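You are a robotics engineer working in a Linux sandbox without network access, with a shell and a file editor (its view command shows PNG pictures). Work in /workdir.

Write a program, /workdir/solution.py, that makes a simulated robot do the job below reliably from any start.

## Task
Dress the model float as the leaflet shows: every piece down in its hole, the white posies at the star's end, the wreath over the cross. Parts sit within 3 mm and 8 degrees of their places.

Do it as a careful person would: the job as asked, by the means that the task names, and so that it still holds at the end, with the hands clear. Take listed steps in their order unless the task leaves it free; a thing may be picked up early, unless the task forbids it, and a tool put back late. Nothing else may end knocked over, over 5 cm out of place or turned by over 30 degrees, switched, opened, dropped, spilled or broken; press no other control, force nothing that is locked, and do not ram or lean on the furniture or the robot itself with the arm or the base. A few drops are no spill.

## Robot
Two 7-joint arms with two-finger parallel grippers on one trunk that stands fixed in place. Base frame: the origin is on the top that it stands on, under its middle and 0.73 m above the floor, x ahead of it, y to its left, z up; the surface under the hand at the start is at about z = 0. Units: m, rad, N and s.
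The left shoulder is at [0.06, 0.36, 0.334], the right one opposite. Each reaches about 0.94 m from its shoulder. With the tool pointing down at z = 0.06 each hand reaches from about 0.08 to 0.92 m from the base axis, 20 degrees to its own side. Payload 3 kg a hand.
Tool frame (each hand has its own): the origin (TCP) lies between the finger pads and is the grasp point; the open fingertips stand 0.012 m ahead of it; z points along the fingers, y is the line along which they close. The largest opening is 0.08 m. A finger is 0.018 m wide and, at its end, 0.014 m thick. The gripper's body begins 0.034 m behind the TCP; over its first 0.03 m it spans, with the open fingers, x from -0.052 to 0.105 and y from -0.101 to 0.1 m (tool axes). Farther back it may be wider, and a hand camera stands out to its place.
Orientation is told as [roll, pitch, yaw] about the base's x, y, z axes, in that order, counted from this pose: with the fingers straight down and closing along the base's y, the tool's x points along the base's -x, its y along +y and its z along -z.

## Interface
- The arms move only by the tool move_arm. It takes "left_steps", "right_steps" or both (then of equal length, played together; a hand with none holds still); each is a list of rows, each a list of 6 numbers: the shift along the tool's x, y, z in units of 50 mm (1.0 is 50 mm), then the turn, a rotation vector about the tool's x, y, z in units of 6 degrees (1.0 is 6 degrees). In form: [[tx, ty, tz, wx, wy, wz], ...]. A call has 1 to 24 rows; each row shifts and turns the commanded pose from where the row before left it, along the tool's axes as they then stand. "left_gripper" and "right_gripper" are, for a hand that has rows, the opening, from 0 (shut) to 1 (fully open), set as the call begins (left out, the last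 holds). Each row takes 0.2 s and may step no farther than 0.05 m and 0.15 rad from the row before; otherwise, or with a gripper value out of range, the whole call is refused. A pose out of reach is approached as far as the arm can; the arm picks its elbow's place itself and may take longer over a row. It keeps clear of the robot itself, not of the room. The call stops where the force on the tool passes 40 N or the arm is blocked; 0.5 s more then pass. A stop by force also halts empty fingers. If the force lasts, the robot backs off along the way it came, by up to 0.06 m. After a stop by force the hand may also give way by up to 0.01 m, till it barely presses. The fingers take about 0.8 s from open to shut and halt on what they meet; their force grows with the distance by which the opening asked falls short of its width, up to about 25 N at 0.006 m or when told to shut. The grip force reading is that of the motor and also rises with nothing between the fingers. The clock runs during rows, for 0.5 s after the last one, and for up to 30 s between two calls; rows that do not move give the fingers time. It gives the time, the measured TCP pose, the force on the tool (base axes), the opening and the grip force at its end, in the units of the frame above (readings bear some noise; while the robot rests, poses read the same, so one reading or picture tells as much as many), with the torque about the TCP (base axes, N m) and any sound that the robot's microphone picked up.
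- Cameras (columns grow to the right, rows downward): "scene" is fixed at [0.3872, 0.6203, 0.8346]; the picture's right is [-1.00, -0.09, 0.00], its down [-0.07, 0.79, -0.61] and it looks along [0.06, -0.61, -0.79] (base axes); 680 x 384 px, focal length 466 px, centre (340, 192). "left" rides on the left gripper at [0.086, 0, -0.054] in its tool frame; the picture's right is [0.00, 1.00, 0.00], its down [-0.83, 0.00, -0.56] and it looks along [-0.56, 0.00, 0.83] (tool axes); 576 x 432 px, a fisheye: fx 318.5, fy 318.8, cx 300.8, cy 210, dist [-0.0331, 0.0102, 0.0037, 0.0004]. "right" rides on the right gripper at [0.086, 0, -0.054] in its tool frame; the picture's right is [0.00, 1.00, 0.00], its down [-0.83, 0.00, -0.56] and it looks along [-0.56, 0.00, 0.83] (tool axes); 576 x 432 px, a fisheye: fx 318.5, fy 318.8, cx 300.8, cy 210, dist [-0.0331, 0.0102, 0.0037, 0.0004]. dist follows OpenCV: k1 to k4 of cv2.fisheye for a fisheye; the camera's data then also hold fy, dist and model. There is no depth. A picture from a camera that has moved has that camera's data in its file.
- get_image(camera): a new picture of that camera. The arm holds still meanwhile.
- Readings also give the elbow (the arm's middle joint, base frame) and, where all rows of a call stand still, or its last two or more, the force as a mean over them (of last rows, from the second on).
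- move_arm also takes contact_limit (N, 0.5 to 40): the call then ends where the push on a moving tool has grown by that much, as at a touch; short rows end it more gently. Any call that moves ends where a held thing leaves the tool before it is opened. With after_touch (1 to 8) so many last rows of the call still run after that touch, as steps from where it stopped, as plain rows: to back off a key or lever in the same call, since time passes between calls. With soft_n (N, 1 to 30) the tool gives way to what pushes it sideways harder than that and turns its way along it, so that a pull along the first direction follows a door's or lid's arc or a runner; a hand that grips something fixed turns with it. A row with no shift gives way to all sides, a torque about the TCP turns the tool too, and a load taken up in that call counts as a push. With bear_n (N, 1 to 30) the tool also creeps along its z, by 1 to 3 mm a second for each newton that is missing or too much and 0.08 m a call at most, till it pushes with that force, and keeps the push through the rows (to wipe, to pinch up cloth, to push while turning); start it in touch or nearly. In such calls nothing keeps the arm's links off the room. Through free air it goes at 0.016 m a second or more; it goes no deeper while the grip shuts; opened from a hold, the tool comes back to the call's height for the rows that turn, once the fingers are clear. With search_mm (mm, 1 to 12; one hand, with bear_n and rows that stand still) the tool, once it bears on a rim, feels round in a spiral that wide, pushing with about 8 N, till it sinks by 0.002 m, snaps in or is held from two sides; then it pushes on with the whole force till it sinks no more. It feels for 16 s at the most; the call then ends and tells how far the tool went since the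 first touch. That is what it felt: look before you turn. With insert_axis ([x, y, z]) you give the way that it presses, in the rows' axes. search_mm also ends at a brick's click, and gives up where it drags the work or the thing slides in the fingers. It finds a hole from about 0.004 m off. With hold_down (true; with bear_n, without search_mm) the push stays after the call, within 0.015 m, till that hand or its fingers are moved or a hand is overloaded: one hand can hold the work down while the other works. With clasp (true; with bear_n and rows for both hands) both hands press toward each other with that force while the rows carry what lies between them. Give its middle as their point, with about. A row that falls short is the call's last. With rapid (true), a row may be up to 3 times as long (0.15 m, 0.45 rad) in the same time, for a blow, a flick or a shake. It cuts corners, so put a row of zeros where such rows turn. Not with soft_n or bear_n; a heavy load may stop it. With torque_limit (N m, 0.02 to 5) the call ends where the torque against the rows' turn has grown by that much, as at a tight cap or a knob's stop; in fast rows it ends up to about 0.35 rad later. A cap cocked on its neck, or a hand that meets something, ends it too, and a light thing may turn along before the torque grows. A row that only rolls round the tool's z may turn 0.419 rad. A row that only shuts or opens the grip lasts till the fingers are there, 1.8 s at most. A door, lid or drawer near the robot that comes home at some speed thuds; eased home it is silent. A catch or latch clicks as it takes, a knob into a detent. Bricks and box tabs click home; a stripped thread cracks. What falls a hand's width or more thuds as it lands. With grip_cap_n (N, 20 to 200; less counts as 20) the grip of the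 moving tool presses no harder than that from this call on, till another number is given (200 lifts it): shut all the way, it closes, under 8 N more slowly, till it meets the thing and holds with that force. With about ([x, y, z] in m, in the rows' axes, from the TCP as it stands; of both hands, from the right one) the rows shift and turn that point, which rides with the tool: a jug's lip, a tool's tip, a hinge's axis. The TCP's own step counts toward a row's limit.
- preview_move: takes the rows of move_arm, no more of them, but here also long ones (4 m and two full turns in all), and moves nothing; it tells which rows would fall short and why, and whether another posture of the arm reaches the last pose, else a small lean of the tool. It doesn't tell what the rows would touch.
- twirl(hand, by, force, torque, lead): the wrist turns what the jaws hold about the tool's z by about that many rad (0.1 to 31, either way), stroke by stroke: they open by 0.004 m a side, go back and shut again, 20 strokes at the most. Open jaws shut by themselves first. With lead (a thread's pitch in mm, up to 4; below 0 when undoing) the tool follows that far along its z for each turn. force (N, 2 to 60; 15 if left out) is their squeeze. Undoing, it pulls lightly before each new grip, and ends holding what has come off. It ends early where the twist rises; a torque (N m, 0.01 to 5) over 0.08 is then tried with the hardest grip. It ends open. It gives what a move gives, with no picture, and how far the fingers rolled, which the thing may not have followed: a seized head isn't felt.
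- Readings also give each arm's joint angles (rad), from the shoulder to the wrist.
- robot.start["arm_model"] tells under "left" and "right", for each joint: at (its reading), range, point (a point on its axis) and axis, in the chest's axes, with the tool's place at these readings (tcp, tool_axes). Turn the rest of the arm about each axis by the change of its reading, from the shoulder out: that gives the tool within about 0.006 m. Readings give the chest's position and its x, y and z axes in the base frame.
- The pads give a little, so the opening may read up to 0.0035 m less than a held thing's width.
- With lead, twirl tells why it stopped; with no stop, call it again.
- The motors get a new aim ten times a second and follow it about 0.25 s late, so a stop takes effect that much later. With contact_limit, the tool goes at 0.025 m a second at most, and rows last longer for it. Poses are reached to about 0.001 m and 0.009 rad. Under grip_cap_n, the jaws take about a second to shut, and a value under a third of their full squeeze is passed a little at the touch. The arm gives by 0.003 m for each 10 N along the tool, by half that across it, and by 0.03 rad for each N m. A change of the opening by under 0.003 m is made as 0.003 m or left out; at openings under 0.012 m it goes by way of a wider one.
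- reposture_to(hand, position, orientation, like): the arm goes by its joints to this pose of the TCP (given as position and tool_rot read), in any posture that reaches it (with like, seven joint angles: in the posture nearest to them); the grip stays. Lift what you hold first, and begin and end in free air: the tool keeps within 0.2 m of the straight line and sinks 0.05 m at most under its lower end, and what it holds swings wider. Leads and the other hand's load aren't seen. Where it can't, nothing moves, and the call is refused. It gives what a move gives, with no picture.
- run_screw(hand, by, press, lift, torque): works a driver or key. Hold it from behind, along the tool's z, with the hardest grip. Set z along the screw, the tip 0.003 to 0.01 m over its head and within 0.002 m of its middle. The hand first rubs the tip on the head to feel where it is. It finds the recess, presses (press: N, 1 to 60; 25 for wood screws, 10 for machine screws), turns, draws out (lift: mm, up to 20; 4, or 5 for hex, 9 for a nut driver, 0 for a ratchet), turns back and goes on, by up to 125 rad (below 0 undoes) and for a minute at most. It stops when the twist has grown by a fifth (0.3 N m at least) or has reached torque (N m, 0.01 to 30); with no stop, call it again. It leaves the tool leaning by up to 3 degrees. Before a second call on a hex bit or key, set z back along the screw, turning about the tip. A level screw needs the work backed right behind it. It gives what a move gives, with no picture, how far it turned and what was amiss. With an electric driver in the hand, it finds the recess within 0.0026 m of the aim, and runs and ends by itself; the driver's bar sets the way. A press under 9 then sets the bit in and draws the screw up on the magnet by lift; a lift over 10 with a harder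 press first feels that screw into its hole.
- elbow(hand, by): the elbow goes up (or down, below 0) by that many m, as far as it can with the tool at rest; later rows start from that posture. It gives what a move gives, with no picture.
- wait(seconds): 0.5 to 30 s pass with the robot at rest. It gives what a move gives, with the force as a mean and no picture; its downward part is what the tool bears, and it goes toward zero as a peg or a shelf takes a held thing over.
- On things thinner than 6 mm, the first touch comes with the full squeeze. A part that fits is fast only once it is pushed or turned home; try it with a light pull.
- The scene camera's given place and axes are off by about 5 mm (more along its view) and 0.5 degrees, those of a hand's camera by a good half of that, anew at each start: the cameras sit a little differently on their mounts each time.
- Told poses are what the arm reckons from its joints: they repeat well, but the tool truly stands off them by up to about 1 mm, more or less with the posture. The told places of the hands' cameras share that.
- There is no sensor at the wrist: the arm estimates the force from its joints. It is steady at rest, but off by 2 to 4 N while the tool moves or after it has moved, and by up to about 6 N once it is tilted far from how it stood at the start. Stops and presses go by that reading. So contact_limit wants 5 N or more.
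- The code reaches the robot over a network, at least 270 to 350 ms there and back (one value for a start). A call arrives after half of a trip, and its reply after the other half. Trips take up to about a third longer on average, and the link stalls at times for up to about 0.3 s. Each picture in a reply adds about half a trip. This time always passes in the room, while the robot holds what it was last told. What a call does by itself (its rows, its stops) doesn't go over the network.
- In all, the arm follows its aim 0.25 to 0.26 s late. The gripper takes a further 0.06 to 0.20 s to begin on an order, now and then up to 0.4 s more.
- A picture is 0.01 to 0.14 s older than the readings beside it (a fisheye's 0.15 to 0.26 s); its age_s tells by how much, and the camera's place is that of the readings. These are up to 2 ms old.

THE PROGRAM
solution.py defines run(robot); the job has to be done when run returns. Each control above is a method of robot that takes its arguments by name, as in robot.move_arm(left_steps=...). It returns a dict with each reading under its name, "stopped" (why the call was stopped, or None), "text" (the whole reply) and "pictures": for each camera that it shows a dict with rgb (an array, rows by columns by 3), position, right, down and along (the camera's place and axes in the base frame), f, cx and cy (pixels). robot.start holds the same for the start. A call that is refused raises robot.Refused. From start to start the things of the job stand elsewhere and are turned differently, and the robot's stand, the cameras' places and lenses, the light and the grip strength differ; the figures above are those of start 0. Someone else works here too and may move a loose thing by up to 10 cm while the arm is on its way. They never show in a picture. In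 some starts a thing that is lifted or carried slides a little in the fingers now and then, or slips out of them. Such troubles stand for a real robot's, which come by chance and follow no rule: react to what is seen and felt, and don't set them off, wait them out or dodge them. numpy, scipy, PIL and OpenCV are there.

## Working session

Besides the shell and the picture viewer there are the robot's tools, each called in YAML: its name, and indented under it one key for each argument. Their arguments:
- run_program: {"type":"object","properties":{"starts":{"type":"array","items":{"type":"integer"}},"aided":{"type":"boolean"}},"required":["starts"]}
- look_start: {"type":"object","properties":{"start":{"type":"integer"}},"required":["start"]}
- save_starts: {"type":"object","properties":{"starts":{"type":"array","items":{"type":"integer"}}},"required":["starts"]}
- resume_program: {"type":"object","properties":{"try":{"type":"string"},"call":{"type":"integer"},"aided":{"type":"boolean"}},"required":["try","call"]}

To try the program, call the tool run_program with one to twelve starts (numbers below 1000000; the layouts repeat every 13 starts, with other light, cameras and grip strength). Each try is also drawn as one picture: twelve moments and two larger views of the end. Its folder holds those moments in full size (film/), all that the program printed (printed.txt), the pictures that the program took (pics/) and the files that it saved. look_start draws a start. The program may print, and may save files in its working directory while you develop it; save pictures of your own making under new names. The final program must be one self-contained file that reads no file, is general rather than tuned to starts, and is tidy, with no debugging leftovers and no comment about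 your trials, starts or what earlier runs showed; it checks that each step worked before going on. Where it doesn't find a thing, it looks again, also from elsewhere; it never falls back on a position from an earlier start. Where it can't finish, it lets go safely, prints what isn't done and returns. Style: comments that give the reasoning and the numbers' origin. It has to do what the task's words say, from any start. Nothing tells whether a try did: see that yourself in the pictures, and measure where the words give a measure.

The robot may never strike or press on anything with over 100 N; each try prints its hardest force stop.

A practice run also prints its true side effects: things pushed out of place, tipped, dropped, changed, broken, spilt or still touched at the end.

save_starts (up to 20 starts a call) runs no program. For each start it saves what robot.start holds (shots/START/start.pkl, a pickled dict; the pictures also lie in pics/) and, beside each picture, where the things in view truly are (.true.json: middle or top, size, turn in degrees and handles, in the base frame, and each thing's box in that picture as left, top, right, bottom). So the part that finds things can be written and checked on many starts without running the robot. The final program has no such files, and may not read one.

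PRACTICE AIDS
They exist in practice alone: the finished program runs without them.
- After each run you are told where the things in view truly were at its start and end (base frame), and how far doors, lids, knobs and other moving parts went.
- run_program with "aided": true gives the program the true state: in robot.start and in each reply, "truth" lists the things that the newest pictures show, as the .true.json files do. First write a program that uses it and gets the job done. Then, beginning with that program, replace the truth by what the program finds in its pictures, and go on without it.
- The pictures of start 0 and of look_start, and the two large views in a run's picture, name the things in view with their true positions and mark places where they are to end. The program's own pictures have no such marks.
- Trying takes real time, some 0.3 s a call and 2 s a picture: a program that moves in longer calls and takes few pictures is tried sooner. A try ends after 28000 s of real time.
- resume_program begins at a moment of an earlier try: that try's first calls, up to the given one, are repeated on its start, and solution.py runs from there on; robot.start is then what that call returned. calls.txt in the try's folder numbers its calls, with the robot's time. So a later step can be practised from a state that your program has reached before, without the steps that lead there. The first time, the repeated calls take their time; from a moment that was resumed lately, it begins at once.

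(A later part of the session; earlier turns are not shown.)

```bash
cd /workdir && sed -n 1,290p src/70_job.py
```

```text
# ---------------------------------------------------------------- the job

# The sweep over the table: the spot that a camera looks at, its heading (degrees) and its lean (rad).
# Each part of the table shows in three pictures or more, and the headings differ enough to calibrate by.
SWEEP = {"right": [(0.66, -0.3, 45, 0), (0.7, -0.15, 0, 0.15), (0.55, -0.38, -45, 0),
                   (0.43, 0, -60, 0.1), (0.43, 0, 45, 0), (0.43, 0.02, 110, 0.3)],
         "left": [(0.3, 0.3, 0, 0.1), (0.45, 0.02, 45, 0), (0.43, 0, -45, 0),
                  (0.4, 0.02, -120, 0.2), (0.15, 0.17, -135, 0.25), (0.2, 0.2, -45, 0)]}
# How far a piece may be from where it was gripped (tool axes), and how far from a guess once it has slid.
# The pads hold it far more truly than one picture can tell its distance or its lean.
FIRM = np.array([1 * MM, 0.7 * MM, 0.1 * MM, 1.5 * DEG, 0.2 * DEG, 2 * DEG])
SLID = np.array([2.5 * MM, 0.7 * MM, 2.5 * MM, 1 * DEG, 5 * DEG, 2 * DEG])
THINNEST = 4 * MM  # the least opening that an 8 mm pin can read
DOUBTS = 3     # poor pictures in a row before a load is laid down; one may be due to a ground of its own colour
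PATIENCE = 20  # setbacks in a row before a step is put off
ROUNDS = 2     # times that the steps are gone through
RESCUES = 10   # moves that may be spent on pieces before their turn


def likely_slides(load, view, backdrop, turn):
    """The poses that best match the picture's colours, of those that the load may have slid to.

    It slides between the pads, and turns about the line that they close along by `turn` at the most.
    """
    slides = np.zeros((1, 6))
    for draws, spread, count in ((1500, 1, 8), (60, 0.25, 5)):
        slides = np.repeat(slides, draws, axis=0)
        slides += RANDOM.normal(size=slides.shape) * (7 * MM, 0, 11 * MM, 0, turn / 2, 0) * spread
        poses = pose(slides[:, :3], rot(slides[:, 3:])) @ load.gripped
        x, y, z = np.abs(carry(poses, load.model.cloud) - 2 * MM * UP).T
        pinched = ((x < 10 * MM) & (z < 11 * MM) & (y > view.opening / 2 - 2 * MM)).any(0) & (np.abs(slides[:, 4]) < turn)
        best = np.argsort(np.where(pinched, -judge(backdrop, load.model, view.tool @ poses, every=2)[0], np.inf))[:count]
        slides = slides[best]
    return list(view.tool @ poses[best])


class Job:
    def __init__(self, robot):
        readings = dict(robot.start)
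        self.arms = left, right = [Arm(robot, side, readings) for side in ("left", "right")]
        left.other, right.other = right, left
        self.scene, self.sure = None, False  # what lies where, and whether that still holds
        self.setbacks, self.tried = 0, []    # since the last success: their number, and the tool poses that the hand came down to
        self.rescues, self.left_lying = 0, []

    # ------------------------------------------------------------ moving and looking

    def travel(self, arm, posture, heights, opening=None):
        """Take the arm to a posture. The way is planned anew where the robot has put its elbow elsewhere, or was boxed in."""
        for _ in range(8):
            try:
                if arm.go_by(find_path(arm, posture, heights), posture, opening):
                    return
            except Hitch:
                if not arm.is_boxed_in():
                    raise
                arm.try_each(ways_out(arm, self.scene.heights() if self.scene else UNSEEN))
        raise Hitch(f"the {arm.side} arm can't keep to its way")

    def park(self, arm, work, heights):
        """Have the arm wait at home while the other works at a pose. Its shoulder isn't turned with the other hand near it."""
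        waiting = waiting_postures(arm, work[None])[0]
        if np.abs(waiting - arm.joints)[:6].max() > 0.4:
            if near_foot(arm, arm.other.tool):
                self.travel(arm.other, home(arm.other), heights)
            self.travel(arm, waiting, heights)
        arm.parked = True

    def go(self, arm, goal, heights, opening=None, work=None):
        """Take the tool to the goal, in the posture that suits the pose where it will then work."""
        work = goal if work is None else work
        posture, spare = arm.solve(goal[None], reachable(arm, work[None], heights)[1])
        if spare[0] < 0:
            raise Hitch(f"the {arm.side} hand can't reach its aim")
        # An arm that only has to turn its shoulder back does so once this hand has left its foot.
        leaving = near_foot(arm.other, arm.tool) and not near_foot(arm.other, np.array([goal, work])).any()
        if not (leaving and arm.other.parked):
            self.park(arm.other, work, heights)
        self.travel(arm, posture[0], heights, opening)
        self.park(arm.other, work, heights)

    def look(self, arm, expected=None):
        """A picture, in which the load is measured first: it may have slid."""
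        view = arm.look()
        if arm.load:
            self.find_load(arm, view, expected)
        view.robot_parts += [holder.held for holder in self.arms if holder.load]
        return view

    def look_at(self, arm, target, heading, lean=0.45, distance=0.2, heights=None):
        """Take the camera over a target; unless told otherwise, so high that a thing that was moved isn't hit."""
        scenery = None if heights is UNSEEN else self.scene.heights()
        heights, target = heights or self.scene.safe_heights(), np.asarray(target)
        self.go(arm, viewpoint(arm, target, heading, lean, distance, heights, scenery), heights,
                opening=None if arm.load else OPEN)
        return self.look(arm)

    def find_load(self, arm, view, expected):
        load, tool = arm.load, arm.tool
        if arm.width < THINNEST:
            arm.load = None
            raise Trouble(f"the {load.kind} has slipped out of the fingers")
        others = self.scene.around(arm.held, 0)
        best = Fit(load.model, tool @ load.gripped, [view], FIRM, tool, others, spreads=(5, 2.5, 1.5))
        if best.count and best.support < 0.65:
            backdrop = [Backdrop(view, self.scene.table, self.scene.things)]
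            # Held by a rim, it may turn by 60 degrees; the small turns are searched apart, lest the large ones crowd them out.
            guesses = likely_slides(load, view, backdrop, 25 * DEG) + likely_slides(load, view, backdrop, 75 * DEG)
            guesses += [tool @ pose((0, 0, 0), rot((0, turn * DEG, 0))) @ load.gripped for turn in (-15, 15)]
            guesses += [tool @ between(load.gripped, load.untouched, share) for share in (0, 0.5, 1)]
            guesses += [] if expected is None else [expected]
            slid = max((Fit(load.model, T, [view], SLID, tool, others, spreads=(6, 4, 2.5, 1.5)) for T in guesses),
                       key=lambda fit: fit.support)
            # So loose a fit finds more edges than a firm one even if nothing has slid, and may then be 3.5 mm off. Hence it
            # has to find a quarter more of the outline; a tenth will do for a small turn that the colours speak for too.
            firm_colours, slid_colours = judge(backdrop, load.model, np.array([best.T, slid.T]))[0]
            likely = slid_colours - firm_colours > 0.05 * abs(firm_colours) and angle(slid.T[:3, 2], best.T[:3, 2]) < 25 * DEG
            if (slid.support > max(best.support + (0.1 if likely else 0.25), 0.5)
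                    and not sits_at(load.kind, slid.T, tool @ load.gripped, 3.5 * MM, 4 * DEG)):
                best, load.gripped = slid, inv(tool) @ slid.T
        load.doubts = 0 if best.support > 0.4 else load.doubts + 1
        if best.support > 0.5:  # against a ground of its own colour, a fit is worse than the last one
            load.T = inv(tool) @ best.T

    # ------------------------------------------------------------ taking stock

    def survey(self):
        """Look over the whole table from above all that can stand on it, then nearer by for what is still missing."""
        sweeps = {arm: [] for arm in self.arms}
        for arm in self.arms:
            if arm.width < THINNEST:
                arm.load = None
        for arm in self.arms:
            shift = RANDOM.uniform(-25, 25) if self.scene else 0  # a second sweep shouldn't miss what the first did
            for x, y, heading, lean in SWEEP[arm.side]:
                with contextlib.suppress(Hitch):
                    sweeps[arm].append(self.look_at(arm, (x, y, 0), (heading + shift) * DEG, lean, 0.39, UNSEEN))
            if len(sweeps[arm]) < 4:
                raise Trouble(f"the {arm.side} camera couldn't look over the table")
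        views = [view for arm in self.arms for view in sweeps[arm]]
        untuned = [arm for arm in self.arms[::-1] if not arm.calibrated]
        for arm in untuned:
            arm.mount[:], arm.white[:] = np.eye(4), table_colour(sweeps[arm])
        scene = Scene(views, self.arms)
        for arm in untuned:
            calibrate(scene.float, sweeps[arm], arm.mount)
        scene.fit(scene.float, views, spreads=(6, 4, 2, 1))
        backdrops = scene.take_stock(views, self.scene)
        self.scene = scene
        for arm in untuned:
            self.tune(arm, sweeps[arm])
        for piece in list(scene.loose):  # from far off, one end of a lying piece may be taken for the other
            if piece in scene.loose and not scene.holder_of(piece):
                with contextlib.suppress(Trouble):
                    self.find_again(piece)
        for place in scene.hiding_places(backdrops) if scene.lacks() else []:
            if scene.lacks():
                with contextlib.suppress(Hitch):
                    self.search(place)
        self.sure = True

    def tune(self, arm, far_views):
        """Near views of the float tell a camera's shift on its mount from its turn; far ones alone can't."""
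        scene, facing_in = self.scene, -arm.sign * 45 * DEG
        views = [self.look_at(arm, spot(scene.float.T, (0, 0, 0.09)), facing_in + turn * DEG, lean, 0.19, scene.heights())
                 for turn, lean in ((-90, 0.5), (0, 0.3), (90, 0.5))]
        calibrate(scene.float, far_views + views, arm.mount, scene.but(scene.float))
        for view in views:
            scene.confirm([view])
        arm.calibrated = True

    def search(self, place, hunches=()):
        """Look at a place from three sides, with the arm that is half stretched there, and find what lies there anew."""
        scene, views = self.scene, []
        arm = min(self.arms, key=lambda arm: abs(np.linalg.norm((place - arm.points[0])[:2]) - 0.45) + bool(arm.load))
        out = place - arm.points[0]
        for turn in np.array([-80, 0, 80]) + RANDOM.uniform(-25, 25):
            with contextlib.suppress(Hitch):
                views.append(self.look_at(arm, place, np.arctan2(out[1], out[0]) + turn * DEG, 0.35, 0.26))
        if len(views) < 2:
            raise Hitch(f"the {arm.side} camera can't be brought over that spot")
        scene.confirm(views)
        lying = [piece for piece in scene.loose if not scene.holder_of(piece) and np.linalg.norm((piece.centre - place)[:2]) < 0.05]
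        scene.loose = [piece for piece in scene.loose if piece not in lying]
        scene.find_pieces([Backdrop(view, scene.table, scene.things) for view in views], [*hunches, *lying])

    def find_again(self, piece):
        """Find a piece whose pose is in doubt; one that was let go of or pushed may have rolled on."""
        scene = self.scene
        scene.loose.remove(piece)
        missing = scene.missing(piece.kind)
        for _ in range(2):
            with contextlib.suppress(Hitch):
                self.search(piece.centre, [Thing(piece.kind, piece.model, piece.T, FREE)])
            if scene.missing(piece.kind) < missing:
                return
        raise Trouble(f"the {piece.kind} isn't where it was")

    def measure(self, piece, views):
        """Find the piece and what stands near it as this hand's camera sees them."""
        scene = self.scene
        scene.confirm(views[-1:])
        for other in scene.loose:
            if other is not piece and np.linalg.norm(other.centre - piece.centre) < 0.16:
                fit = Fit(other.model, other.T, views, other.slack / 2, others=scene.around(other))
                if fit.count > 25 and fit.support > 0.55 and (other.slack is FLAT or len(views) > 2):
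                    other.T = fit.T
        fit = scene.fit(piece, views[-1:] if piece.slack is FLAT else views, spreads=(6, 4, 2, 1.5))
        if fit.support < 0.35:
            raise Trouble(f"the {piece.kind} isn't where it was")

    def inspect(self):
        """Whether every piece shows in its place, seen from the float's four sides. Those that don't are struck out."""
        scene, views = self.scene, []
        for arm in self.arms:
            for turn in (0, 90):
                views.append(self.look_at(arm, spot(scene.float.T, (0, 0, 0.12)), -arm.sign * (45 + turn) * DEG, 0.6, 0.3))
        scene.confirm(views)
        for place, piece in list(scene.seated.items()):
            fit = Fit(piece.model, piece.T, views, FREE / 2, others=scene.around(piece), spreads=(4, 2, 1.5))
            # A piece in its hole can't be 3 mm off, but such a fit may be; one that isn't in stands 12 mm high.
            if fit.count > 30 and (fit.support < 0.35 or not sits_at(piece.kind, fit.T, piece.T, 4 * MM)):
                del scene.seated[place]
        return len(scene.seated) == len(PLACES)

    # ------------------------------------------------------------ taking a piece

    def repeats(self, move):
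        """How often a move like this one has led nowhere; one at the same spot with another heading counts as a fifth."""
        return sum(1 if angle(T[:3, 0], move.tool[:3, 0]) < 15 * DEG else 0.2 for T in self.tried
                   if np.linalg.norm((T - move.tool)[:3, 3]) < 0.02)

    def best_first(self, moves):
        return sorted(moves, key=lambda move: move.merit - 2.5 * self.repeats(move), reverse=True)

    def choose_pick(self, pieces, places, arms):
        """The best way to take one of the pieces that leads on to one of the places; else one to lay it down by."""
        scene, spare, seen = self.scene, [], set()
        for grips in (square_grips, askew_grips):
            picks = self.best_first([pick for piece in pieces for pick in list_picks(piece, scene.but(piece), arms, grips)])
            fresh = [pick for pick in picks if self.repeats(pick) < 2]
            for pick in fresh if places else []:
                load = pick.load
                like = (pick.arm, pick.site, *np.round(load.T[:3, 2], 1), round(load.T[2, 3] / (3 * MM)),
                        *np.round(load.T[:3, 0] * bool(TURNS[load.kind]), 1))
                if like not in seen and len(seen) < 40:
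                    seen.add(like)
                    if (pick.site.role == "head" and self.choose_place(pick.arm, load, places)
                            or pick.site.role == "foot" and plan_handover(pick.arm, load, scene)):
                        return pick
            spare += picks
            if any(pick.margin > 3 * MM for pick in fresh):
                break
        # It takes an arm that reaches an open place, and a hand that stands across the piece by 40 degrees, to lay it flat.
        room = {arm: resting_places(arm, scene.heights(), scene.table)[1].max() for arm in arms}
        for pick in spare:
            pick.merit += 10 * room[pick.arm] + 4 * min(angle(pick.tool[:3, 2], -pick.piece.T[:3, 2]), 45 * DEG)
        return next(iter(self.best_first(spare)), None)

    def pushes(self, piece, others, arms):
        """Ways to shove the piece, the best first. One that stands in a hole is held by its pin."""
        for strokes in (roomy_strokes, freeing_strokes) if piece.kind == "wreath" or not self.scene.holder_of(piece) else ():
            if pushes := list_pushes(piece, others, arms, self.scene.table, strokes):
                return self.best_first(pushes)
        return []

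    def choose_push(self, piece, arms):
        return next(iter(self.pushes(piece, self.scene.but(piece), arms)), None)

    def choose_clearing(self, piece):
        """A pick or a push that takes a neighbour out of the hand's way to the piece."""
        scene = self.scene
        fixed, neighbours = [*scene.fixtures, *scene.seated.values()], [other for other in scene.loose if other is not piece]
        picks = [pick for grips in (square_grips, askew_grips) for pick in list_picks(piece, fixed, self.arms, grips)]
        moves = self.best_first(picks) or self.pushes(piece, fixed, self.arms)
        crowds = sorted((in_the_way(move, neighbours) for move in moves[:60]), key=len)
        for other in dict.fromkeys(other for crowd in crowds for other in crowd):
            if move := self.choose_pick([other], [], self.arms) or self.choose_push(other, self.arms):
                return move
        return None

    def choose_rescue(self, places):
        """A pick or a push for a piece so near the float that what goes in before it would hem it in."""
        scene = self.scene
        for piece in scene.loose if self.rescues < RESCUES else []:
            if piece not in self.left_lying and FLOAT.distance(spot(inv(scene.float.T), piece.centre)) < 0.12:
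                step = next(place.step for place in PLACES if place.kind == piece.kind)
                by_then = scene.fixtures + [scene.piece_at(place) for place in PLACES if place.step <= step]
```

```bash
cd /workdir && sed -n 291,560p src/70_job.py
```

```text
                if not any(pick.margin >= 3 * MM for pick in list_picks(piece, by_then, self.arms)):
                    own = [place for place in places if place.kind == piece.kind]
                    if move := self.choose_pick([piece], own, self.arms) or self.choose_push(piece, self.arms):
                        self.rescues += 1
                        return move
                self.left_lying.append(piece)
        return None

    def aim(self, move, views):
        """Measure the move's piece, and shift the move along with it. Gives by how much."""
        piece = move.piece
        before, point = piece.T, spot(inv(piece.T), move.tool[:3, 3])
        self.measure(piece, views)
        shift = spot(piece.T - before, point)
        move.tool = shifted(move.tool, shift)
        return np.linalg.norm(shift)

    def hover(self, move, choose):
        """Measure a piece from near by, choose the move anew and bring the hand over its start. Gives that move."""
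        arm, piece, scene = move.arm, move.piece, self.scene
        self.tried.append(move.tool)
        # One view places a piece that rests on a known level; a leaning one needs views from several sides.
        views = [self.look_at(arm, piece.centre, heading_of(move.tool) + turn * DEG)
                 for turn in ((0,) if piece.slack is FLAT else (-70, 70, 0))]
        shift = self.aim(move, views)
        for _ in range(3):
            self.tried.pop()
            # A way into a tight corner is found by chance, so the old one is kept if it is still free and no other turns up.
            free = clearance(spot_map(scene.but(piece), piece.centre), np.array([move.start, move.tool]), move.opening).all()
            if not (move := choose() or free and shift < 3 * MM and move):
                raise Hitch(f"seen from near by, the {piece.kind} can't be got at")
            self.tried.append(move.tool)
            self.go(arm, clear_above(move.start, None, scene.heights(), 0.03), scene.heights(), move.opening, move.tool)
            views.append(self.look(arm))
            if (shift := self.aim(move, views)) < 2 * MM:
                break
        return move

    def take(self, pick, places):
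        arm, piece = pick.arm, pick.piece
        pick = self.hover(pick, lambda: self.choose_pick([piece], places, [arm]))
        if not arm.feel_to([pick.start, pick.tool]):
            arm.withdraw(ahead(arm.tool, -0.01))
            raise Trouble(f"the hand met something on its way to the {piece.kind}")
        self.close_on(arm, piece, pick.site, pick.opening, anyhow=self.setbacks and not self.scene.holder_of(piece))
        self.scene.loose.remove(piece)
        arm.withdraw(raised(arm.tool, 0.03))
        self.look(arm)

    def close_on(self, arm, piece, site, opening, anyhow=False):
        """Grip the piece. With `anyhow`, a grip on a thinner part than planned will do to lay it down by."""
        arm.grip(0)
        # The pads give by up to 3.5 mm; a piece that is gripped askew may turn square only once it is lifted.
        as_planned = site.width - 6 * MM < arm.width
        if not (as_planned or anyhow and arm.width > THINNEST) or arm.width > max(site.width + 5 * MM, opening - 4 * MM):
            arm.grip(opening)
            arm.withdraw(ahead(arm.tool, -RUN_IN))
            raise Trouble(f"the fingers didn't close on the {piece.kind} as they should")
        arm.load = Load(piece, arm.tool, site, opening)
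        if not as_planned:
            arm.load.tries = []

    def push(self, push):
        arm, piece = push.arm, push.piece
        push = self.hover(push, lambda: self.choose_push(piece, [arm]))
        if not arm.feel_to([push.tool]):
            arm.withdraw(raised(arm.tool, 0.02))
            raise Trouble(f"the hand met something on its way down to the {piece.kind}")
        arm.feel_to([shifted(push.tool, push.stroke)])
        piece.T = shifted(piece.T, (arm.tool - push.tool)[:3, 3] * (1, 1, 0))
        back = shifted(arm.tool, -4 * MM * unit(push.stroke))
        arm.follow([back, raised(back, 0.03)], step=0.006, preview=False)
        self.find_again(piece)

    def lay_down(self, arm):
        scene, load = self.scene, arm.load
        tool = plan_rest(arm, load, scene.things, scene.table)
        scene.confirm([self.look_at(arm, spot(tool @ load.T, load.model.centre), heading_of(tool))])
        tool = plan_rest(arm, load, scene.things, scene.table)  # it may have slid on the way
        self.go(arm, clear_above(tool, load, scene.heights(), 0.02), scene.heights(), work=tool)
        arm.feel_to([tool])
        piece, arm.load = arm.held, None
        scene.loose.append(piece)
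        arm.grip(max(load.opening, arm.width + 2 * FINGER_GAP))
        arm.withdraw(raised(arm.tool, 0.04))
        self.find_again(piece)

    def hand_over(self, giver, give, take):
        """The other hand takes the piece by its head, from where its own camera sees it."""
        taker, load, site, heights = giver.other, giver.load, SITES[giver.load.kind][0], self.scene.safe_heights()
        planned, grip = load.T, inv(give @ load.T) @ take
        self.go(giver, give, heights)
        self.look(giver)
        if not sits_at(load.kind, load.T, planned, 2.5 * MM):
            return  # it has slid, so the meeting is planned anew
        piece, views = giver.held, []
        self.travel(taker, taker.solve(ahead(piece.T @ grip, -0.09)[None], taker.solve(take[None])[0])[0][0], heights, site.opening)
        try:
            for back in (0.035, 0):
                views.append(taker.look())
                fit = Fit(piece.model, giver.held.T, views, np.array([2.5 * MM] * 3 + [0.7 * DEG] * 3), spreads=(6, 4, 2, 1.5))
                if fit.support < 0.35:
                    raise Hitch(f"the {load.kind} isn't where the {giver.side} hand should hold it")
                piece.T = fit.T if TURNS[load.kind] else turned_like(fit.T, piece.T, 0)
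                if not taker.feel_to([ahead(piece.T @ grip, -back)]):
                    raise Hitch("the hands met")
            self.close_on(taker, piece, site, site.opening)
        except Trouble:
            del load.tries[len(load.tries) // 2:]  # after two or three such failures it is laid down
            taker.withdraw(ahead(take, -0.1), step=0.02)
            self.look(giver)
            raise
        giver.load = None
        giver.grip(load.opening + 4 * MM)
        giver.withdraw(ahead(giver.tool, -0.08), step=0.02)
        self.look(taker)

    # ------------------------------------------------------------ putting it in

    def choose_place(self, arm, load, places):
        """The first of the places that the load can be put into, and the tool's pose for that."""
        scene = self.scene
        for place in places:
            if place.kind == load.kind:
                goal = scene.goal(place)
                tool = plan_place(arm, load, goal, spot_map(scene.things, goal[:3, 3]), scene.heights())
                if tool is not None:
                    return place, tool
        return None

    def measure_goal(self, place, view):
        """Where the piece is to end as this camera sees it; what carries it stands a little loose in its own hole."""
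        scene = self.scene
        scene.confirm([view])
        if not place.on:
            return scene.goal(place)
        carrier = scene.seated[place.on]
        fit = Fit(carrier.model, carrier.T, [view], PLAY, carrier.T, scene.around(carrier), spreads=(4, 2, 1.5))
        return (fit.T if fit.support > 0.4 else carrier.T) @ inv(place.on.T) @ place.T

    def seat(self, arm, place, tool):
        scene, load = self.scene, arm.load
        scene.confirm([self.look_at(arm, scene.goal(place)[:3, 3], heading_of(tool))])
        if not (choice := self.choose_place(arm, load, [place])):
            return
        goal, tool = scene.goal(place), choice[1]
        near = spot_map(scene.things, goal[:3, 3])
        depth = -near.room(carry(goal, load.model.cloud), MM).min()  # how far it has to go in
        self.go(arm, clear_above(tool, load, scene.heights(), depth + 0.02), scene.heights(), work=tool)
        for lift in (depth + 4 * MM, -2 * MM):
            goal = turned_like(self.measure_goal(place, self.look(arm)), arm.held.T, TURNS[load.kind])
            tool = goal @ flat_pose(0, 0, 0, load.tries[0] * DEG) @ inv(load.T)
            if load.doubts >= DOUBTS or not clearance(near, raised(tool, 6 * MM)[None], load.opening)[0]:
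                return  # it has slid, so the way in is planned anew
            arm.feel_to([raised(tool, max(depth + 4 * MM, arm.tool[2, 3] - tool[2, 3])), raised(tool, lift)], step=0.02 if lift > 0 else 0.004)
        if arm.tool[2, 3] - tool[2, 3] > 5 * MM:  # on the rim it would stand 12 mm high
            if load.kind == "cross":  # it is so long that a spiral would tip it in the pads and leave its foot where it is
                arm.tap_for_hole(tool)
            else:
                arm.feel_for_hole()
        self.look(arm, expected=goal)
        load.tries.pop(0)
        # With its pin half way in, it drops home by itself; the spiral may have left it leaning in the pads.
        miss = inv(goal) @ arm.held.T
        if miss[2, 3] > 6.5 * MM or np.linalg.norm(miss[:2, 3]) > 8 * MM or miss[2, 2] < np.cos(15 * DEG):
            arm.withdraw(raised(arm.tool, depth + 0.02))
            raise Hitch(f"the {load.kind} doesn't go into its place")
        self.let_go(arm, goal, near)
        scene.seat(place)

    def let_go(self, arm, goal, near):
        """Open as wide as there is room for, centre the fingers on the piece so that neither hooks it, and lift them off."""
        load, arm.load = arm.load, None
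        piece = inv(arm.tool) @ goal
        centred = arm.tool @ pose(spot(piece, UP * inv(piece)[2, 3]) * (0, 1, 0))
        openings = np.minimum(load.opening + np.array([0, 5, 10]) * MM, OPEN)
        roomy = clearance(near, np.array([raised(centred, 2 * MM)] * 3), openings) >= 3 * MM
        own = carry(inv(centred) @ goal, load.model.cloud)  # too wide, the fingers would hold the cross by its drapes
        roomy &= [Model(gripper_solids(opening), spacing=None).distance(own).min() > 2 * MM for opening in openings]
        arm.grip(openings[roomy].max(initial=load.opening))
        arm.follow([centred, raised(centred, 0.05)], 0.0125, preview=False)
        if self.scene.shows(load.kind, goal, self.look(arm)):
            return
        arm.grip(0)
        if arm.width < THINNEST:
            raise Trouble(f"the {load.kind} didn't stay in its place")
        arm.load = load
        self.look(arm)
        raise Hitch(f"the {load.kind} has clung to a finger")

    # ------------------------------------------------------------ the whole

    def due(self, step):
        """The step's open places that can be filled; after three setbacks another one comes first."""
        seated = self.scene.seated
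        places = [place for place in PLACES if place.step == step and place not in seated and (not place.on or place.on in seated)]
        turn = self.setbacks // 3 % max(len(places), 1)
        return places[turn:] + places[:turn]

    def advance(self, places):
        """Do the next thing toward filling one of the places."""
        scene = self.scene
        if arm := next((arm for arm in self.arms if arm.load), None):
            wanted = arm.load.doubts < DOUBTS and arm.load.tries and any(place.kind == arm.load.kind for place in places)
            if wanted and (choice := self.choose_place(arm, arm.load, places)):
                self.seat(arm, *choice)
            elif wanted and (meetings := plan_handover(arm, arm.load, scene)):
                self.hand_over(arm, *meetings[RANDOM.integers(len(meetings)) if self.setbacks else 0])
            else:
                self.lay_down(arm)
            return
        pieces = [piece for piece in scene.loose if any(piece.kind == place.kind for place in places)]
        if not pieces:
            self.setbacks += PATIENCE // 3  # three surveys that don't show it are enough
            raise Trouble(f"no {places[0].kind} is to be seen")
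        move = self.choose_rescue(places) or self.choose_pick(pieces, places, self.arms)
        # A tight pick may be what failed, and any pick once the setbacks go on: so every other time a push comes first.
        if isinstance(move, Pick) and self.setbacks % 2 and (move.margin < 3 * MM or self.setbacks > 4):
            move = self.choose_push(move.piece, self.arms) or move
        for piece in pieces:
            move = move or self.choose_push(piece, self.arms) or self.choose_clearing(piece)
        if isinstance(move, Pick):
            self.take(move, places if move.piece in pieces else [])
        elif move:
            self.push(move)
        else:
            self.search(pieces[0].centre)
            raise Hitch(f"the {pieces[0].kind} can't be got at")

    def fill(self, step):
        """Fill the places of one step of the leaflet. After a trouble, and after every fourth hitch, the table is surveyed anew."""
        self.setbacks, self.tried, moves = 0, [], 0
        while self.setbacks < PATIENCE and moves < 3 * PATIENCE:
            try:
                if not self.sure:
                    self.survey()
                if not (places := self.due(step)):
                    return
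                self.advance(places)
                moves += 1
                if len(self.due(step)) < len(places):
                    self.setbacks, self.tried, moves = 0, [], 0
            except (Trouble, ValueError) as trouble:  # the latter is a fit that had nothing to go by
                print(f"Setback: {trouble}.")
                self.setbacks += 1
                self.sure = self.sure and isinstance(trouble, Hitch) and self.setbacks % 4 > 0

    def run(self):
        for _ in range(ROUNDS):
            for step in sorted({place.step for place in PLACES}):
                self.fill(step)
            with contextlib.suppress(Trouble):
                if self.scene and self.inspect():
                    break
            self.sure = False
        for arm in self.arms:
            with contextlib.suppress(Trouble):
                if arm.load:
                    self.lay_down(arm)
            with contextlib.suppress(Trouble):
                self.park(arm, arm.other.tool, UNSEEN)
        left_open = [place.kind for place in PLACES if not self.scene or place not in self.scene.seated]
        print("Not in place: " + ", ".join(left_open) + "." if left_open else "The float is dressed.")


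def run(robot):
    Job(robot).run()
```

```bash
cd /workdir && cat src/45_clearance.py src/48_scene.py
```

```text
# ---------------------------------------------------------------- keeping clear

class Heights:
    """The height of everything over a square of the table.

    A hand that is clear of it can come straight down, and go straight up again.
    """

    def __init__(self, things, middle, half, cell):
        self.corner, self.cell, self.grown = np.asarray(middle[:2]) - half, cell, {}
        self.map = np.zeros((int(2 * half / cell),) * 2, np.float32)
        for thing in things:
            corners = (carry(thing.T, thing.model.corners)[:, :2] - self.corner) / cell
            low, high = (np.clip(v, 0, len(self.map)).astype(int) for v in (corners.min(0), corners.max(0) + 2))
            cells = np.mgrid[low[0]:high[0], low[1]:high[1]].reshape(2, -1).T
            for part in np.array_split(cells, 1 + len(cells) * len(thing.model.planes) // 1000000):
                at = tuple(part.T)
                self.map[at] = np.maximum(self.map[at], thing.model.tops(thing.T, self.corner + part * cell))

    def widened(self, margin):
        """The map with everything grown sideways by the margin, or shrunk if that is below 0."""
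        reach = int(round(margin / self.cell))
        if reach not in self.grown:
            x, y = np.mgrid[-abs(reach):abs(reach) + 1, -abs(reach):abs(reach) + 1]
            disc = (np.hypot(x, y) <= abs(reach) + 0.3).astype(np.uint8)
            self.grown[reach] = (cv2.dilate if reach > 0 else cv2.erode)(self.map, disc)
        return self.grown[reach]

    def at_least(self, heights):
        higher = copy.copy(self)
        higher.map, higher.grown = np.maximum(self.map, heights), {}
        return higher

    def along(self, way):
        """The map of the highest thing that is passed on this way from each place."""
        x, y = np.round(way[:2] / self.cell).astype(int).tolist()
        reach = max(abs(x), abs(y))
        line = cv2.line(np.zeros((2 * reach + 1,) * 2, np.uint8), (reach, reach), (reach + y, reach + x), 1)
        return self.at_least(cv2.dilate(self.map, line))

    def cells(self, points):
        cells = np.clip((points[..., :2] - self.corner) / self.cell + 0.5, 0, len(self.map) - 1).astype(np.int32)
        return cells[..., 0], cells[..., 1]

    def room(self, points, margin):
        """How high the points stand over all that lies within the margin of them sideways."""
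        return points[..., 2] - self.widened(margin)[self.cells(points)]

    def apart(self, points, height):
        """How far the points lie, sideways, from all that reaches this height."""
        return cv2.distanceTransform((self.map < height).astype(np.uint8), cv2.DIST_L2, 5)[self.cells(points)] * self.cell


def table_map(things):
    """A coarse map of all that the arms can reach. The robot itself keeps off its stand."""
    return Heights([thing for thing in things if thing.kind != "stand"], (0.3, 0), 0.8, 5 * MM)


def spot_map(things, middle):
    """A fine map, wide enough for a leaning hand."""
    return Heights([KEEP_OUT, *things], middle, 0.24, MM)


def spread_over(solid, spacing):
    """Points on a convex solid's edges and faces, about `spacing` mm apart."""
    hull, points = ConvexHull(solid[1]), []
    for a, b, c in hull.points[hull.simplices]:
        n = int(max(np.linalg.norm(b - a), np.linalg.norm(c - a), np.linalg.norm(c - b)) / spacing * 2) + 1
        i, j = np.triu_indices(n + 1)
        points.append(a + np.outer(i, b - a) / n + np.outer(n - j, c - a) / n)
    points = np.vstack(points)
    points = points[np.argsort(-np.linalg.norm(points - hull.points.mean(0), axis=1))]
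    return points[np.unique(np.floor(points / spacing + 0.5), axis=0, return_index=True)[1]] * MM


# Points on the hand: close together near the fingertips, wider apart farther back.
FINGER = np.vstack([spread_over(solid, 3) for solid in gripper_solids(0)[3:6]])
BODY = np.vstack([spread_over(solid, spacing) for solid, spacing in zip(gripper_solids(0)[6:], (6, 5, 6, 5, 16, 25))])
BODY = BODY[(BODY[:, 2] > -70 * MM) | (np.arange(len(BODY)) % 3 == 0)]
ROUGH_HAND = np.vstack([spread_over(solid, 22) for solid in gripper_solids(OPEN)])
OPEN_HAND = Model(gripper_solids(OPEN), spacing=None)
# The robot's own guard lets no hand into this space round its stand, as preview_move tells.
GUARD_SOLIDS = [solid for y in (-360, 360) for solid in (
    box("robot", (-90, 60), (y - 95, y + 95), (0, 153)),
    *(lathe("robot", [(0, r), (top, r)], (60, y), 24) for r, top in ((104, 153), (68, 390))))]
KEEP_OUT = Thing("guard", Model(STAND_SOLIDS + GUARD_SOLIDS, spacing=None), np.eye(4))
KEEP_OUT_MAP = table_map([KEEP_OUT])
TALLEST = 0.27  # the leaflet and the cross on the float are 0.263 m high
UNSEEN = table_map([]).at_least(TALLEST)
MARGINS = np.array([1, 2, 3, 4.5, 6, 9]) * MM


def fingers(opening, every=1):
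    """Points on both fingers, for one opening or for each of several."""
    side = FINGER[::every] + np.multiply.outer(opening, (0, 0.5, 0))[..., None, :]
    return np.concatenate([side, side * (1, -1, 1)], -2)


def clearance(heights, tools, openings):
    """For each tool pose, the widest of MARGINS that the hand keeps from everything, or 0.

    Fingertips may come within a millimetre of what is under them: heights are the best known sizes.
    """
    kept, openings = np.zeros(len(tools)), np.broadcast_to(openings, len(tools))
    alive = np.flatnonzero(heights.room(carry(tools, BODY[::9]), MARGINS[0]).min(1) > 0)
    for part in np.array_split(alive, 1 + len(alive) // 100):
        body, tips = (carry(tools[part], points).astype(np.float32) for points in (BODY, fingers(openings[part])))
        for margin in MARGINS:
            clear = heights.room(body, margin).min(1) > min(margin, 6 * MM)
            clear &= heights.room(tips, margin).min(1) > MM
            part, body, tips = part[clear], body[clear], tips[clear]
            kept[part] = margin
    return kept


def leaning(numbers):
    """The hand's axes from the first three numbers of each row: its lean about x and y, and its heading."""
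    return rot(numbers[:, :3] * (1, 1, 0)) @ rot(numbers[:, :3] * UP) @ FINGERS_DOWN


def best_of(merit_of, low, high, count=40):
    """Rows of numbers within the bounds, and their merits: the best of many random ones, each bettered in ever smaller steps."""
    low, high = np.array(low), np.array(high)
    rows = RANDOM.uniform(low, high, (2400, len(low)))
    rows = rows[np.argsort(-np.concatenate([merit_of(part) for part in np.array_split(rows, 6)]))[:count]]
    for spread in 0.09 * 0.78 ** np.arange(10):
        change = RANDOM.normal(size=(10, *rows.shape)) * spread * np.minimum(high - low, 2)
        change[0] = 0
        tries = np.clip(rows + change, low, high)
        merits = merit_of(tries.reshape(-1, len(low))).reshape(10, -1)
        rows = tries[merits.argmax(0), np.arange(count)]
    return rows, merits.max(0)


# ---------------------------------------------------------------- what lies where

class Trouble(Exception):
    """A step didn't go as planned; the message says how. Things may not be where they were seen."""


class Hitch(Trouble):
    """A trouble that left everything where it was."""


class Place:
    """Where a piece is to end, in the float's frame, its step in the leaflet, and the place that carries it."""

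    def __init__(self, step, kind, xy, z, on=None):
        self.step, self.kind, self.T, self.on = step, kind, pose(np.array([*xy, z]) * MM), on


def leaflet_order():
    mound = Place(1, "mound", (0, 0), TIER)
    sticks = [Place(2, "candlestick", xy, TIER) for xy in STICK_HOLES]
    cross = Place(6, "cross", (0, 0), TIER + 21, on=mound)  # its foot goes 22 mm into the mound
    return [mound, Place(1, "knocker", SLOT, DECK), *sticks,
            *(Place(3, "white posy" if y < 0 else "pink posy", (x, y), DECK) for x, y in POSY_HOLES),
            *(Place(4, "lantern", xy, DECK) for xy in LANTERN_HOLES),
            *(Place(5, "taper", xy, TIER + 41, on=stick) for xy, stick in zip(STICK_HOLES, sticks)),
            cross, Place(7, "wreath", (0, 0), TIER + 21 + 92, on=cross)]  # it rests on the crossbar


PLACES = leaflet_order()
# How far a thing may be from where it was seen before: about the error of a view from far off.
SETTLED = np.array([2 * MM, 2 * MM, 1e-6, 1e-6, 1e-6, 1 * DEG])
# How loosely a piece stands in its hole, which is 1.6 mm wider than its pin.
PLAY = np.array([MM, MM, 1e-6, 1 * DEG, 1 * DEG, 3 * DEG])


def overlap(piece, thing):
    """How deep a piece, but for its pin, reaches into another thing."""
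    body = piece.model.skin[piece.model.skin[:, 2] > 0]
    return -thing.model.distance(carry(inv(thing.T) @ piece.T, body)).min()


def lying_flat(piece, level):
    """The piece as it could rest on that level, in the poses within 15 degrees of its own."""
    model, count, guesses = piece.model, TURNS[piece.kind] or 72, []
    for rest in model.rests[1:]:
        ups = rest[2, :3] @ rot(np.outer(np.arange(count) * 2 * np.pi / count, UP)) @ piece.T[:3, :3].T
        up = ups[ups[:, 2].argmax()]
        if up[2] > np.cos(15 * DEG):
            T = pose(piece.centre, swing(up, UP) @ piece.T[:3, :3]) @ pose(-model.centre)
            guesses.append(Thing(piece.kind, model, raised(T, level - carry(T, model.corners)[:, 2].min())))
    return guesses


def sits_at(kind, T, goal, within, lean=6 * DEG):
    """Whether a piece at T is within so many metres of the goal, and turned like it; the task allows 8 degrees."""
    miss = inv(turned_like(goal, T, TURNS[kind])) @ T
    return np.linalg.norm(miss[:3, 3]) < within and np.linalg.norm(turn_of(miss[:3, :3])) < lean


class Scene:
    """Everything on the table, as last seen. It begins with the table and the float."""

    def __init__(self, views, arms):
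        self.arms, self.stand = arms, Thing("stand", STAND, np.eye(4))
        self.boards, self.leaflet, self.loose, self.seated = [], None, [], {}
        self.table = Table([Backdrop(view) for view in views])
        self.float = find_fixture([Backdrop(view, self.table, [self.stand]) for view in views[::2]], "float", FLOAT)
        if self.float is None:
            raise Trouble("the float isn't to be seen")

    @property
    def fixtures(self):
        return [thing for thing in (self.stand, self.float, self.leaflet, *self.boards) if thing]

    @property
    def things(self):
        return [*self.fixtures, *self.seated.values(), *self.loose]

    def but(self, thing):
        return [other for other in self.things if other is not thing]

    def around(self, thing, reach=0.12):
        """The other things that could hide a part of this one."""
        return [other for other in self.but(thing)
                if np.linalg.norm(other.centre - thing.centre) < other.model.radius + thing.model.radius + reach]

    def heights(self):
        return table_map(self.things)

    def safe_heights(self):
        """The heights that hold even if the float or a piece has been moved by 10 cm since it was seen."""
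        return self.heights().at_least(table_map(self.but(self.leaflet)).widened(0.1))

    def missing(self, kind):
        known = self.things + [arm.load for arm in self.arms if arm.load]
        return sum(place.kind == kind for place in PLACES) - sum(thing.kind == kind for thing in known)

    def lacks(self):
        return any(self.missing(kind) > 0 for kind in MODELS)

    def goal(self, place):
        return self.float.T @ place.T

    def piece_at(self, place):
        return Thing(place.kind, MODELS[place.kind], self.goal(place))

    def seat(self, place):
        """Note a place as filled. What carries it must be there, too."""
        self.seated[place] = self.piece_at(place)
        if place.on:
            self.seat(place.on)

    def holder_of(self, piece):
        """The float or the board that a piece stands in or on, else None."""
        return next((thing for thing in (self.float, *self.boards) if piece.T[2, 2] > 0.99
                     and thing.model.distance(spot(inv(thing.T) @ piece.T, (0, 0, -5 * MM))) < 0), None)

    def could_hold_piece(self, points):
        free = (self.table.inside_by(points) > 5 * MM) & (points[:, 2] > 0) & (points[:, 2] < TALLEST)
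        for thing in self.fixtures:
            free &= thing.model.distance(carry(inv(thing.T), points)) > (0 if thing.kind in ("float", "board") else 0.012)
        return free

    def level(self, xy):
        """The height of the face under a place."""
        return max([0.0] + [thing.model.tops(thing.T, xy[None, :2])[0] for thing in (self.float, *self.boards)])

    def fit(self, thing, views, **options):
        fit = Fit(thing.model, thing.T, views, thing.slack, others=self.around(thing), **options)
        thing.T, thing.support = fit.T, fit.support
        return fit

    def shows(self, kind, T, view):
        """Whether the view shows such a piece standing at T, by its outline and its colours."""
        piece = Thing(kind, MODELS[kind], T, PLAY)
        return (self.fit(piece, [view], spreads=(3, 2, 1.5)).support > 0.33
                and judge([Backdrop(view, self.table, self.things)], piece.model, piece.T[None])[1][0] > 0)

    def confirm(self, views):
        """Measure the float and the boards anew, as far as they show; what is stuck in them goes along."""
        for thing in (self.float, *self.boards):
            fit = Fit(thing.model, thing.T, views, SETTLED, others=self.around(thing), spreads=(5, 2.5, 1.2))
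            if fit.count < 80:
                continue
            if fit.weakest < 0.3 or np.linalg.norm((fit.T - thing.T)[:3, 3]) > 8 * MM:
                raise Trouble(f"the {thing.kind} isn't where it was")
            for piece in self.loose:
                if self.holder_of(piece) is thing:
                    piece.T = fit.T @ inv(thing.T) @ piece.T
            thing.T = fit.T
        for place, piece in self.seated.items():
            piece.T = self.goal(place)

    def take_stock(self, views, earlier):
        """Find all the rest. From an earlier scene come the float's heading and the places that were filled."""
        backdrops = [Backdrop(view, self.table, self.fixtures) for view in views]
        ends = [self.float.T, self.float.T @ flat_pose(0, 0, 0, np.pi)]
        if earlier:
            self.float.T = max(ends, key=lambda T: T[:3, 0] @ earlier.float.T[:3, 0])
        else:  # only the star's end has a slot; the other one is bare deck
            slot = np.array([(x, SLOT[1] + y, DECK) for x in (-6, -3, 0, 3, 6) for y in (-1.5, 1.5)]) * MM
            self.float.T = min(ends, key=lambda T: sum(b.likelihood_at(carry(T, slot), "deck") for b in backdrops))
        for _ in range(2):
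            if board := find_fixture(backdrops, "board", BOARD):
                self.fit(board, views, spreads=(8, 6, 4, 2, 1))
                self.boards.append(board)
                for backdrop in backdrops:
                    backdrop.paint(board)
        self.leaflet = find_fixture(backdrops, "leaflet", LEAFLET)
        backdrops = [b.with_things([self.leaflet] if self.leaflet else []) for b in backdrops]
        self.keep_seated(earlier.seated if earlier else [], backdrops)
        backdrops = [b.with_things(self.seated.values()) for b in backdrops]
        self.find_pieces(backdrops, earlier.loose if earlier else [])
        return backdrops

    def keep_seated(self, places, backdrops):
        """Take these places as filled, but for those where the pictures clearly show no such piece."""
        pieces = {place: self.piece_at(place) for place in places}
        bare = [b.with_things(pieces.values()) for b in backdrops]
        for hidden, backdrop in zip(bare, backdrops):
            hidden.known = backdrop.known
        for place, piece in pieces.items():
            _, mean, views = np.ravel(judge(bare, piece.model, piece.T[None]))
            if mean > 0.5 or views < 1:
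                self.seat(place)

    def possible(self, guess):
        """Whether a piece can lie so: over the table, resting on something, and not sunk in anything."""
        lowest, around = carry(guess.T, guess.model.corners)[:, 2].min(), self.around(guess, 0)
        deepest = max([overlap(guess, other) for other in around], default=-1)
        return (self.could_hold_piece(guess.centre[None])[0] and lowest > -6 * MM
                and (lowest < 6 * MM or deepest > -6 * MM) and deepest < 5 * MM)

    def rate(self, guess, backdrops):
        """How well a guess at a piece matches in colour and outline once it is fitted."""
        self.fit(guess, [b.view for b in backdrops])
        total, mean, views = np.ravel(judge(backdrops, guess.model, guess.T[None]))
        # With three more freedoms a leaning pose always matches a little better.
        return (mean > 1 and views > 1.2 and self.possible(guess)) * total * guess.support * (1 if guess.slack is FLAT else 0.85)

    def find_pieces(self, backdrops, hunches):
        """Add the missing pieces that the views show: first those in holes, then those anywhere, the hunches among them."""
        guesses = [self.piece_at(place) for place in PLACES if place not in self.seated]
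        for board, hole in itertools.product(self.boards, BOARD_HOLES):
            guesses += [Thing(kind, model, board.T @ pose(np.array([*hole, BOARD_TOP]) * MM)) for kind, model in MODELS.items()]
        self.accept([(guess, facing(backdrops, guess.centre, 5)) for guess in guesses], backdrops, 1.5, 0.5)
        for least in (1.7, 1.0):
            guesses = [(copy.copy(hunch), facing(backdrops, hunch.centre, 5)) for hunch in hunches]
            for material, kinds in TELLTALES.items():
                kinds = [kind for kind in kinds if self.missing(kind) > 0]
                for seed in unexplained(backdrops, material, self.could_hold_piece) if kinds else []:
                    seeing = facing(backdrops, seed, 5)
                    guesses += [(guess, seeing) for kind in kinds
                                for guess in guesses_around(seeing, kind, material, seed, self.level(seed)) if self.possible(guess)]
            self.accept(guesses, backdrops, least, 0.33)
        for piece, place in itertools.product(list(self.loose), PLACES):
            if piece.kind == place.kind and sits_at(place.kind, piece.T, self.goal(place), 4 * MM):
                self.loose.remove(piece)
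                self.seat(place)

    def hiding_places(self, backdrops):
        """Where a missing piece is likeliest: where its colours show unexplained, then where the table showed least."""
        places = [seed for material, kinds in TELLTALES.items() if any(self.missing(kind) > 0 for kind in kinds)
                  for seed in unexplained(backdrops, material, self.could_hold_piece)]
        cells = np.mgrid[0:0.95:0.02, -0.7:0.7:0.02, 0:1].reshape(3, -1).T
        cells[:, 2] = 0.012 - table_map(self.fixtures).room(cells, 0)
        cells = cells[self.could_hold_piece(cells) & (cells[:, 2] < 0.15) & (self.table.inside_by(cells) > 0.03)]
        seen = sum(b.gain_at(cells, 0, 0)[1] for b in backdrops) + RANDOM.uniform(0, 2, len(cells))
        # Pieces that fall come to rest near the float and the boards as a rule.
        seen += 10 * table_map([self.float, *self.boards]).apart(cells, 0.01)
        places = places[:3] + list(cells[np.argsort(seen)])
        kept = []
        while places and len(kept) < 6:
            kept.append(places[0])
            places = [place for place in places if np.linalg.norm(place - kept[-1]) > 0.12]
        return kept

    def accept(self, guesses, backdrops, least_gain, least_support):
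        """Take the clearest guess against its rivals, let it explain its pixels away, and go on with the next."""
        while guesses := self.ranked(guesses, least_gain):
            leader, seeing = guesses[0]
            rivals = [guess for guess, _ in guesses if np.linalg.norm(guess.centre - leader.centre) < 0.025]
            guesses = [pair for pair in guesses if pair[0] not in rivals]
            best, best_rate = None, 0
            for count, guess in enumerate(rivals[:30]):
                # A true pose has over 0.6 of its outline on edges as a rule; a false one that has the right colours, 0.4.
                if count >= 4 and best and best.support > 0.6:
                    break
                rate = self.rate(guess, seeing)
                if rate > best_rate and guess.support > least_support:
                    best, best_rate = guess, rate
            for guess in lying_flat(best, self.level(best.centre)) if best and best.slack is FREE else []:
                rate = self.rate(guess, seeing)
                if rate > best_rate and guess.support > least_support:
                    best, best_rate = guess, rate
            if best:
                if best.kind == "wreath" and best.T[2, 2] < 0:  # both its faces are alike
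                    best.T = best.T @ pose(2 * best.model.centre, rot((np.pi, 0, 0)))
                self.loose.append(best)
                for backdrop in backdrops:
                    backdrop.paint(best)

    def ranked(self, guesses, least):
        """The guesses that are still open and explain enough, the best first and each only once."""
        scored, kept = [], []
        for guess, seeing in guesses:
            if self.missing(guess.kind) > 0 and all(np.linalg.norm(guess.centre - p.centre) > 0.012 for p in self.loose):
                total, mean, _ = np.ravel(judge(seeing, guess.model, guess.T[None]))
                if mean > least:
                    scored.append((total / len(seeing) * (1 if guess.slack is FLAT else 0.8), guess, seeing))
        for _, guess, seeing in sorted(scored, key=lambda entry: -entry[0]):
            if not any(guess.kind == other.kind and guess.slack is other.slack and guess.T[:3, 2] @ other.T[:3, 2] > 0.97
                       and np.linalg.norm(guess.centre - other.centre) < 3 * MM
                       and not (TURNS[guess.kind] and abs(guess.T[:3, 0] @ other.T[:3, 0]) < 0.97) for other, _ in kept):
                kept.append((guess, seeing))
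        return kept
```

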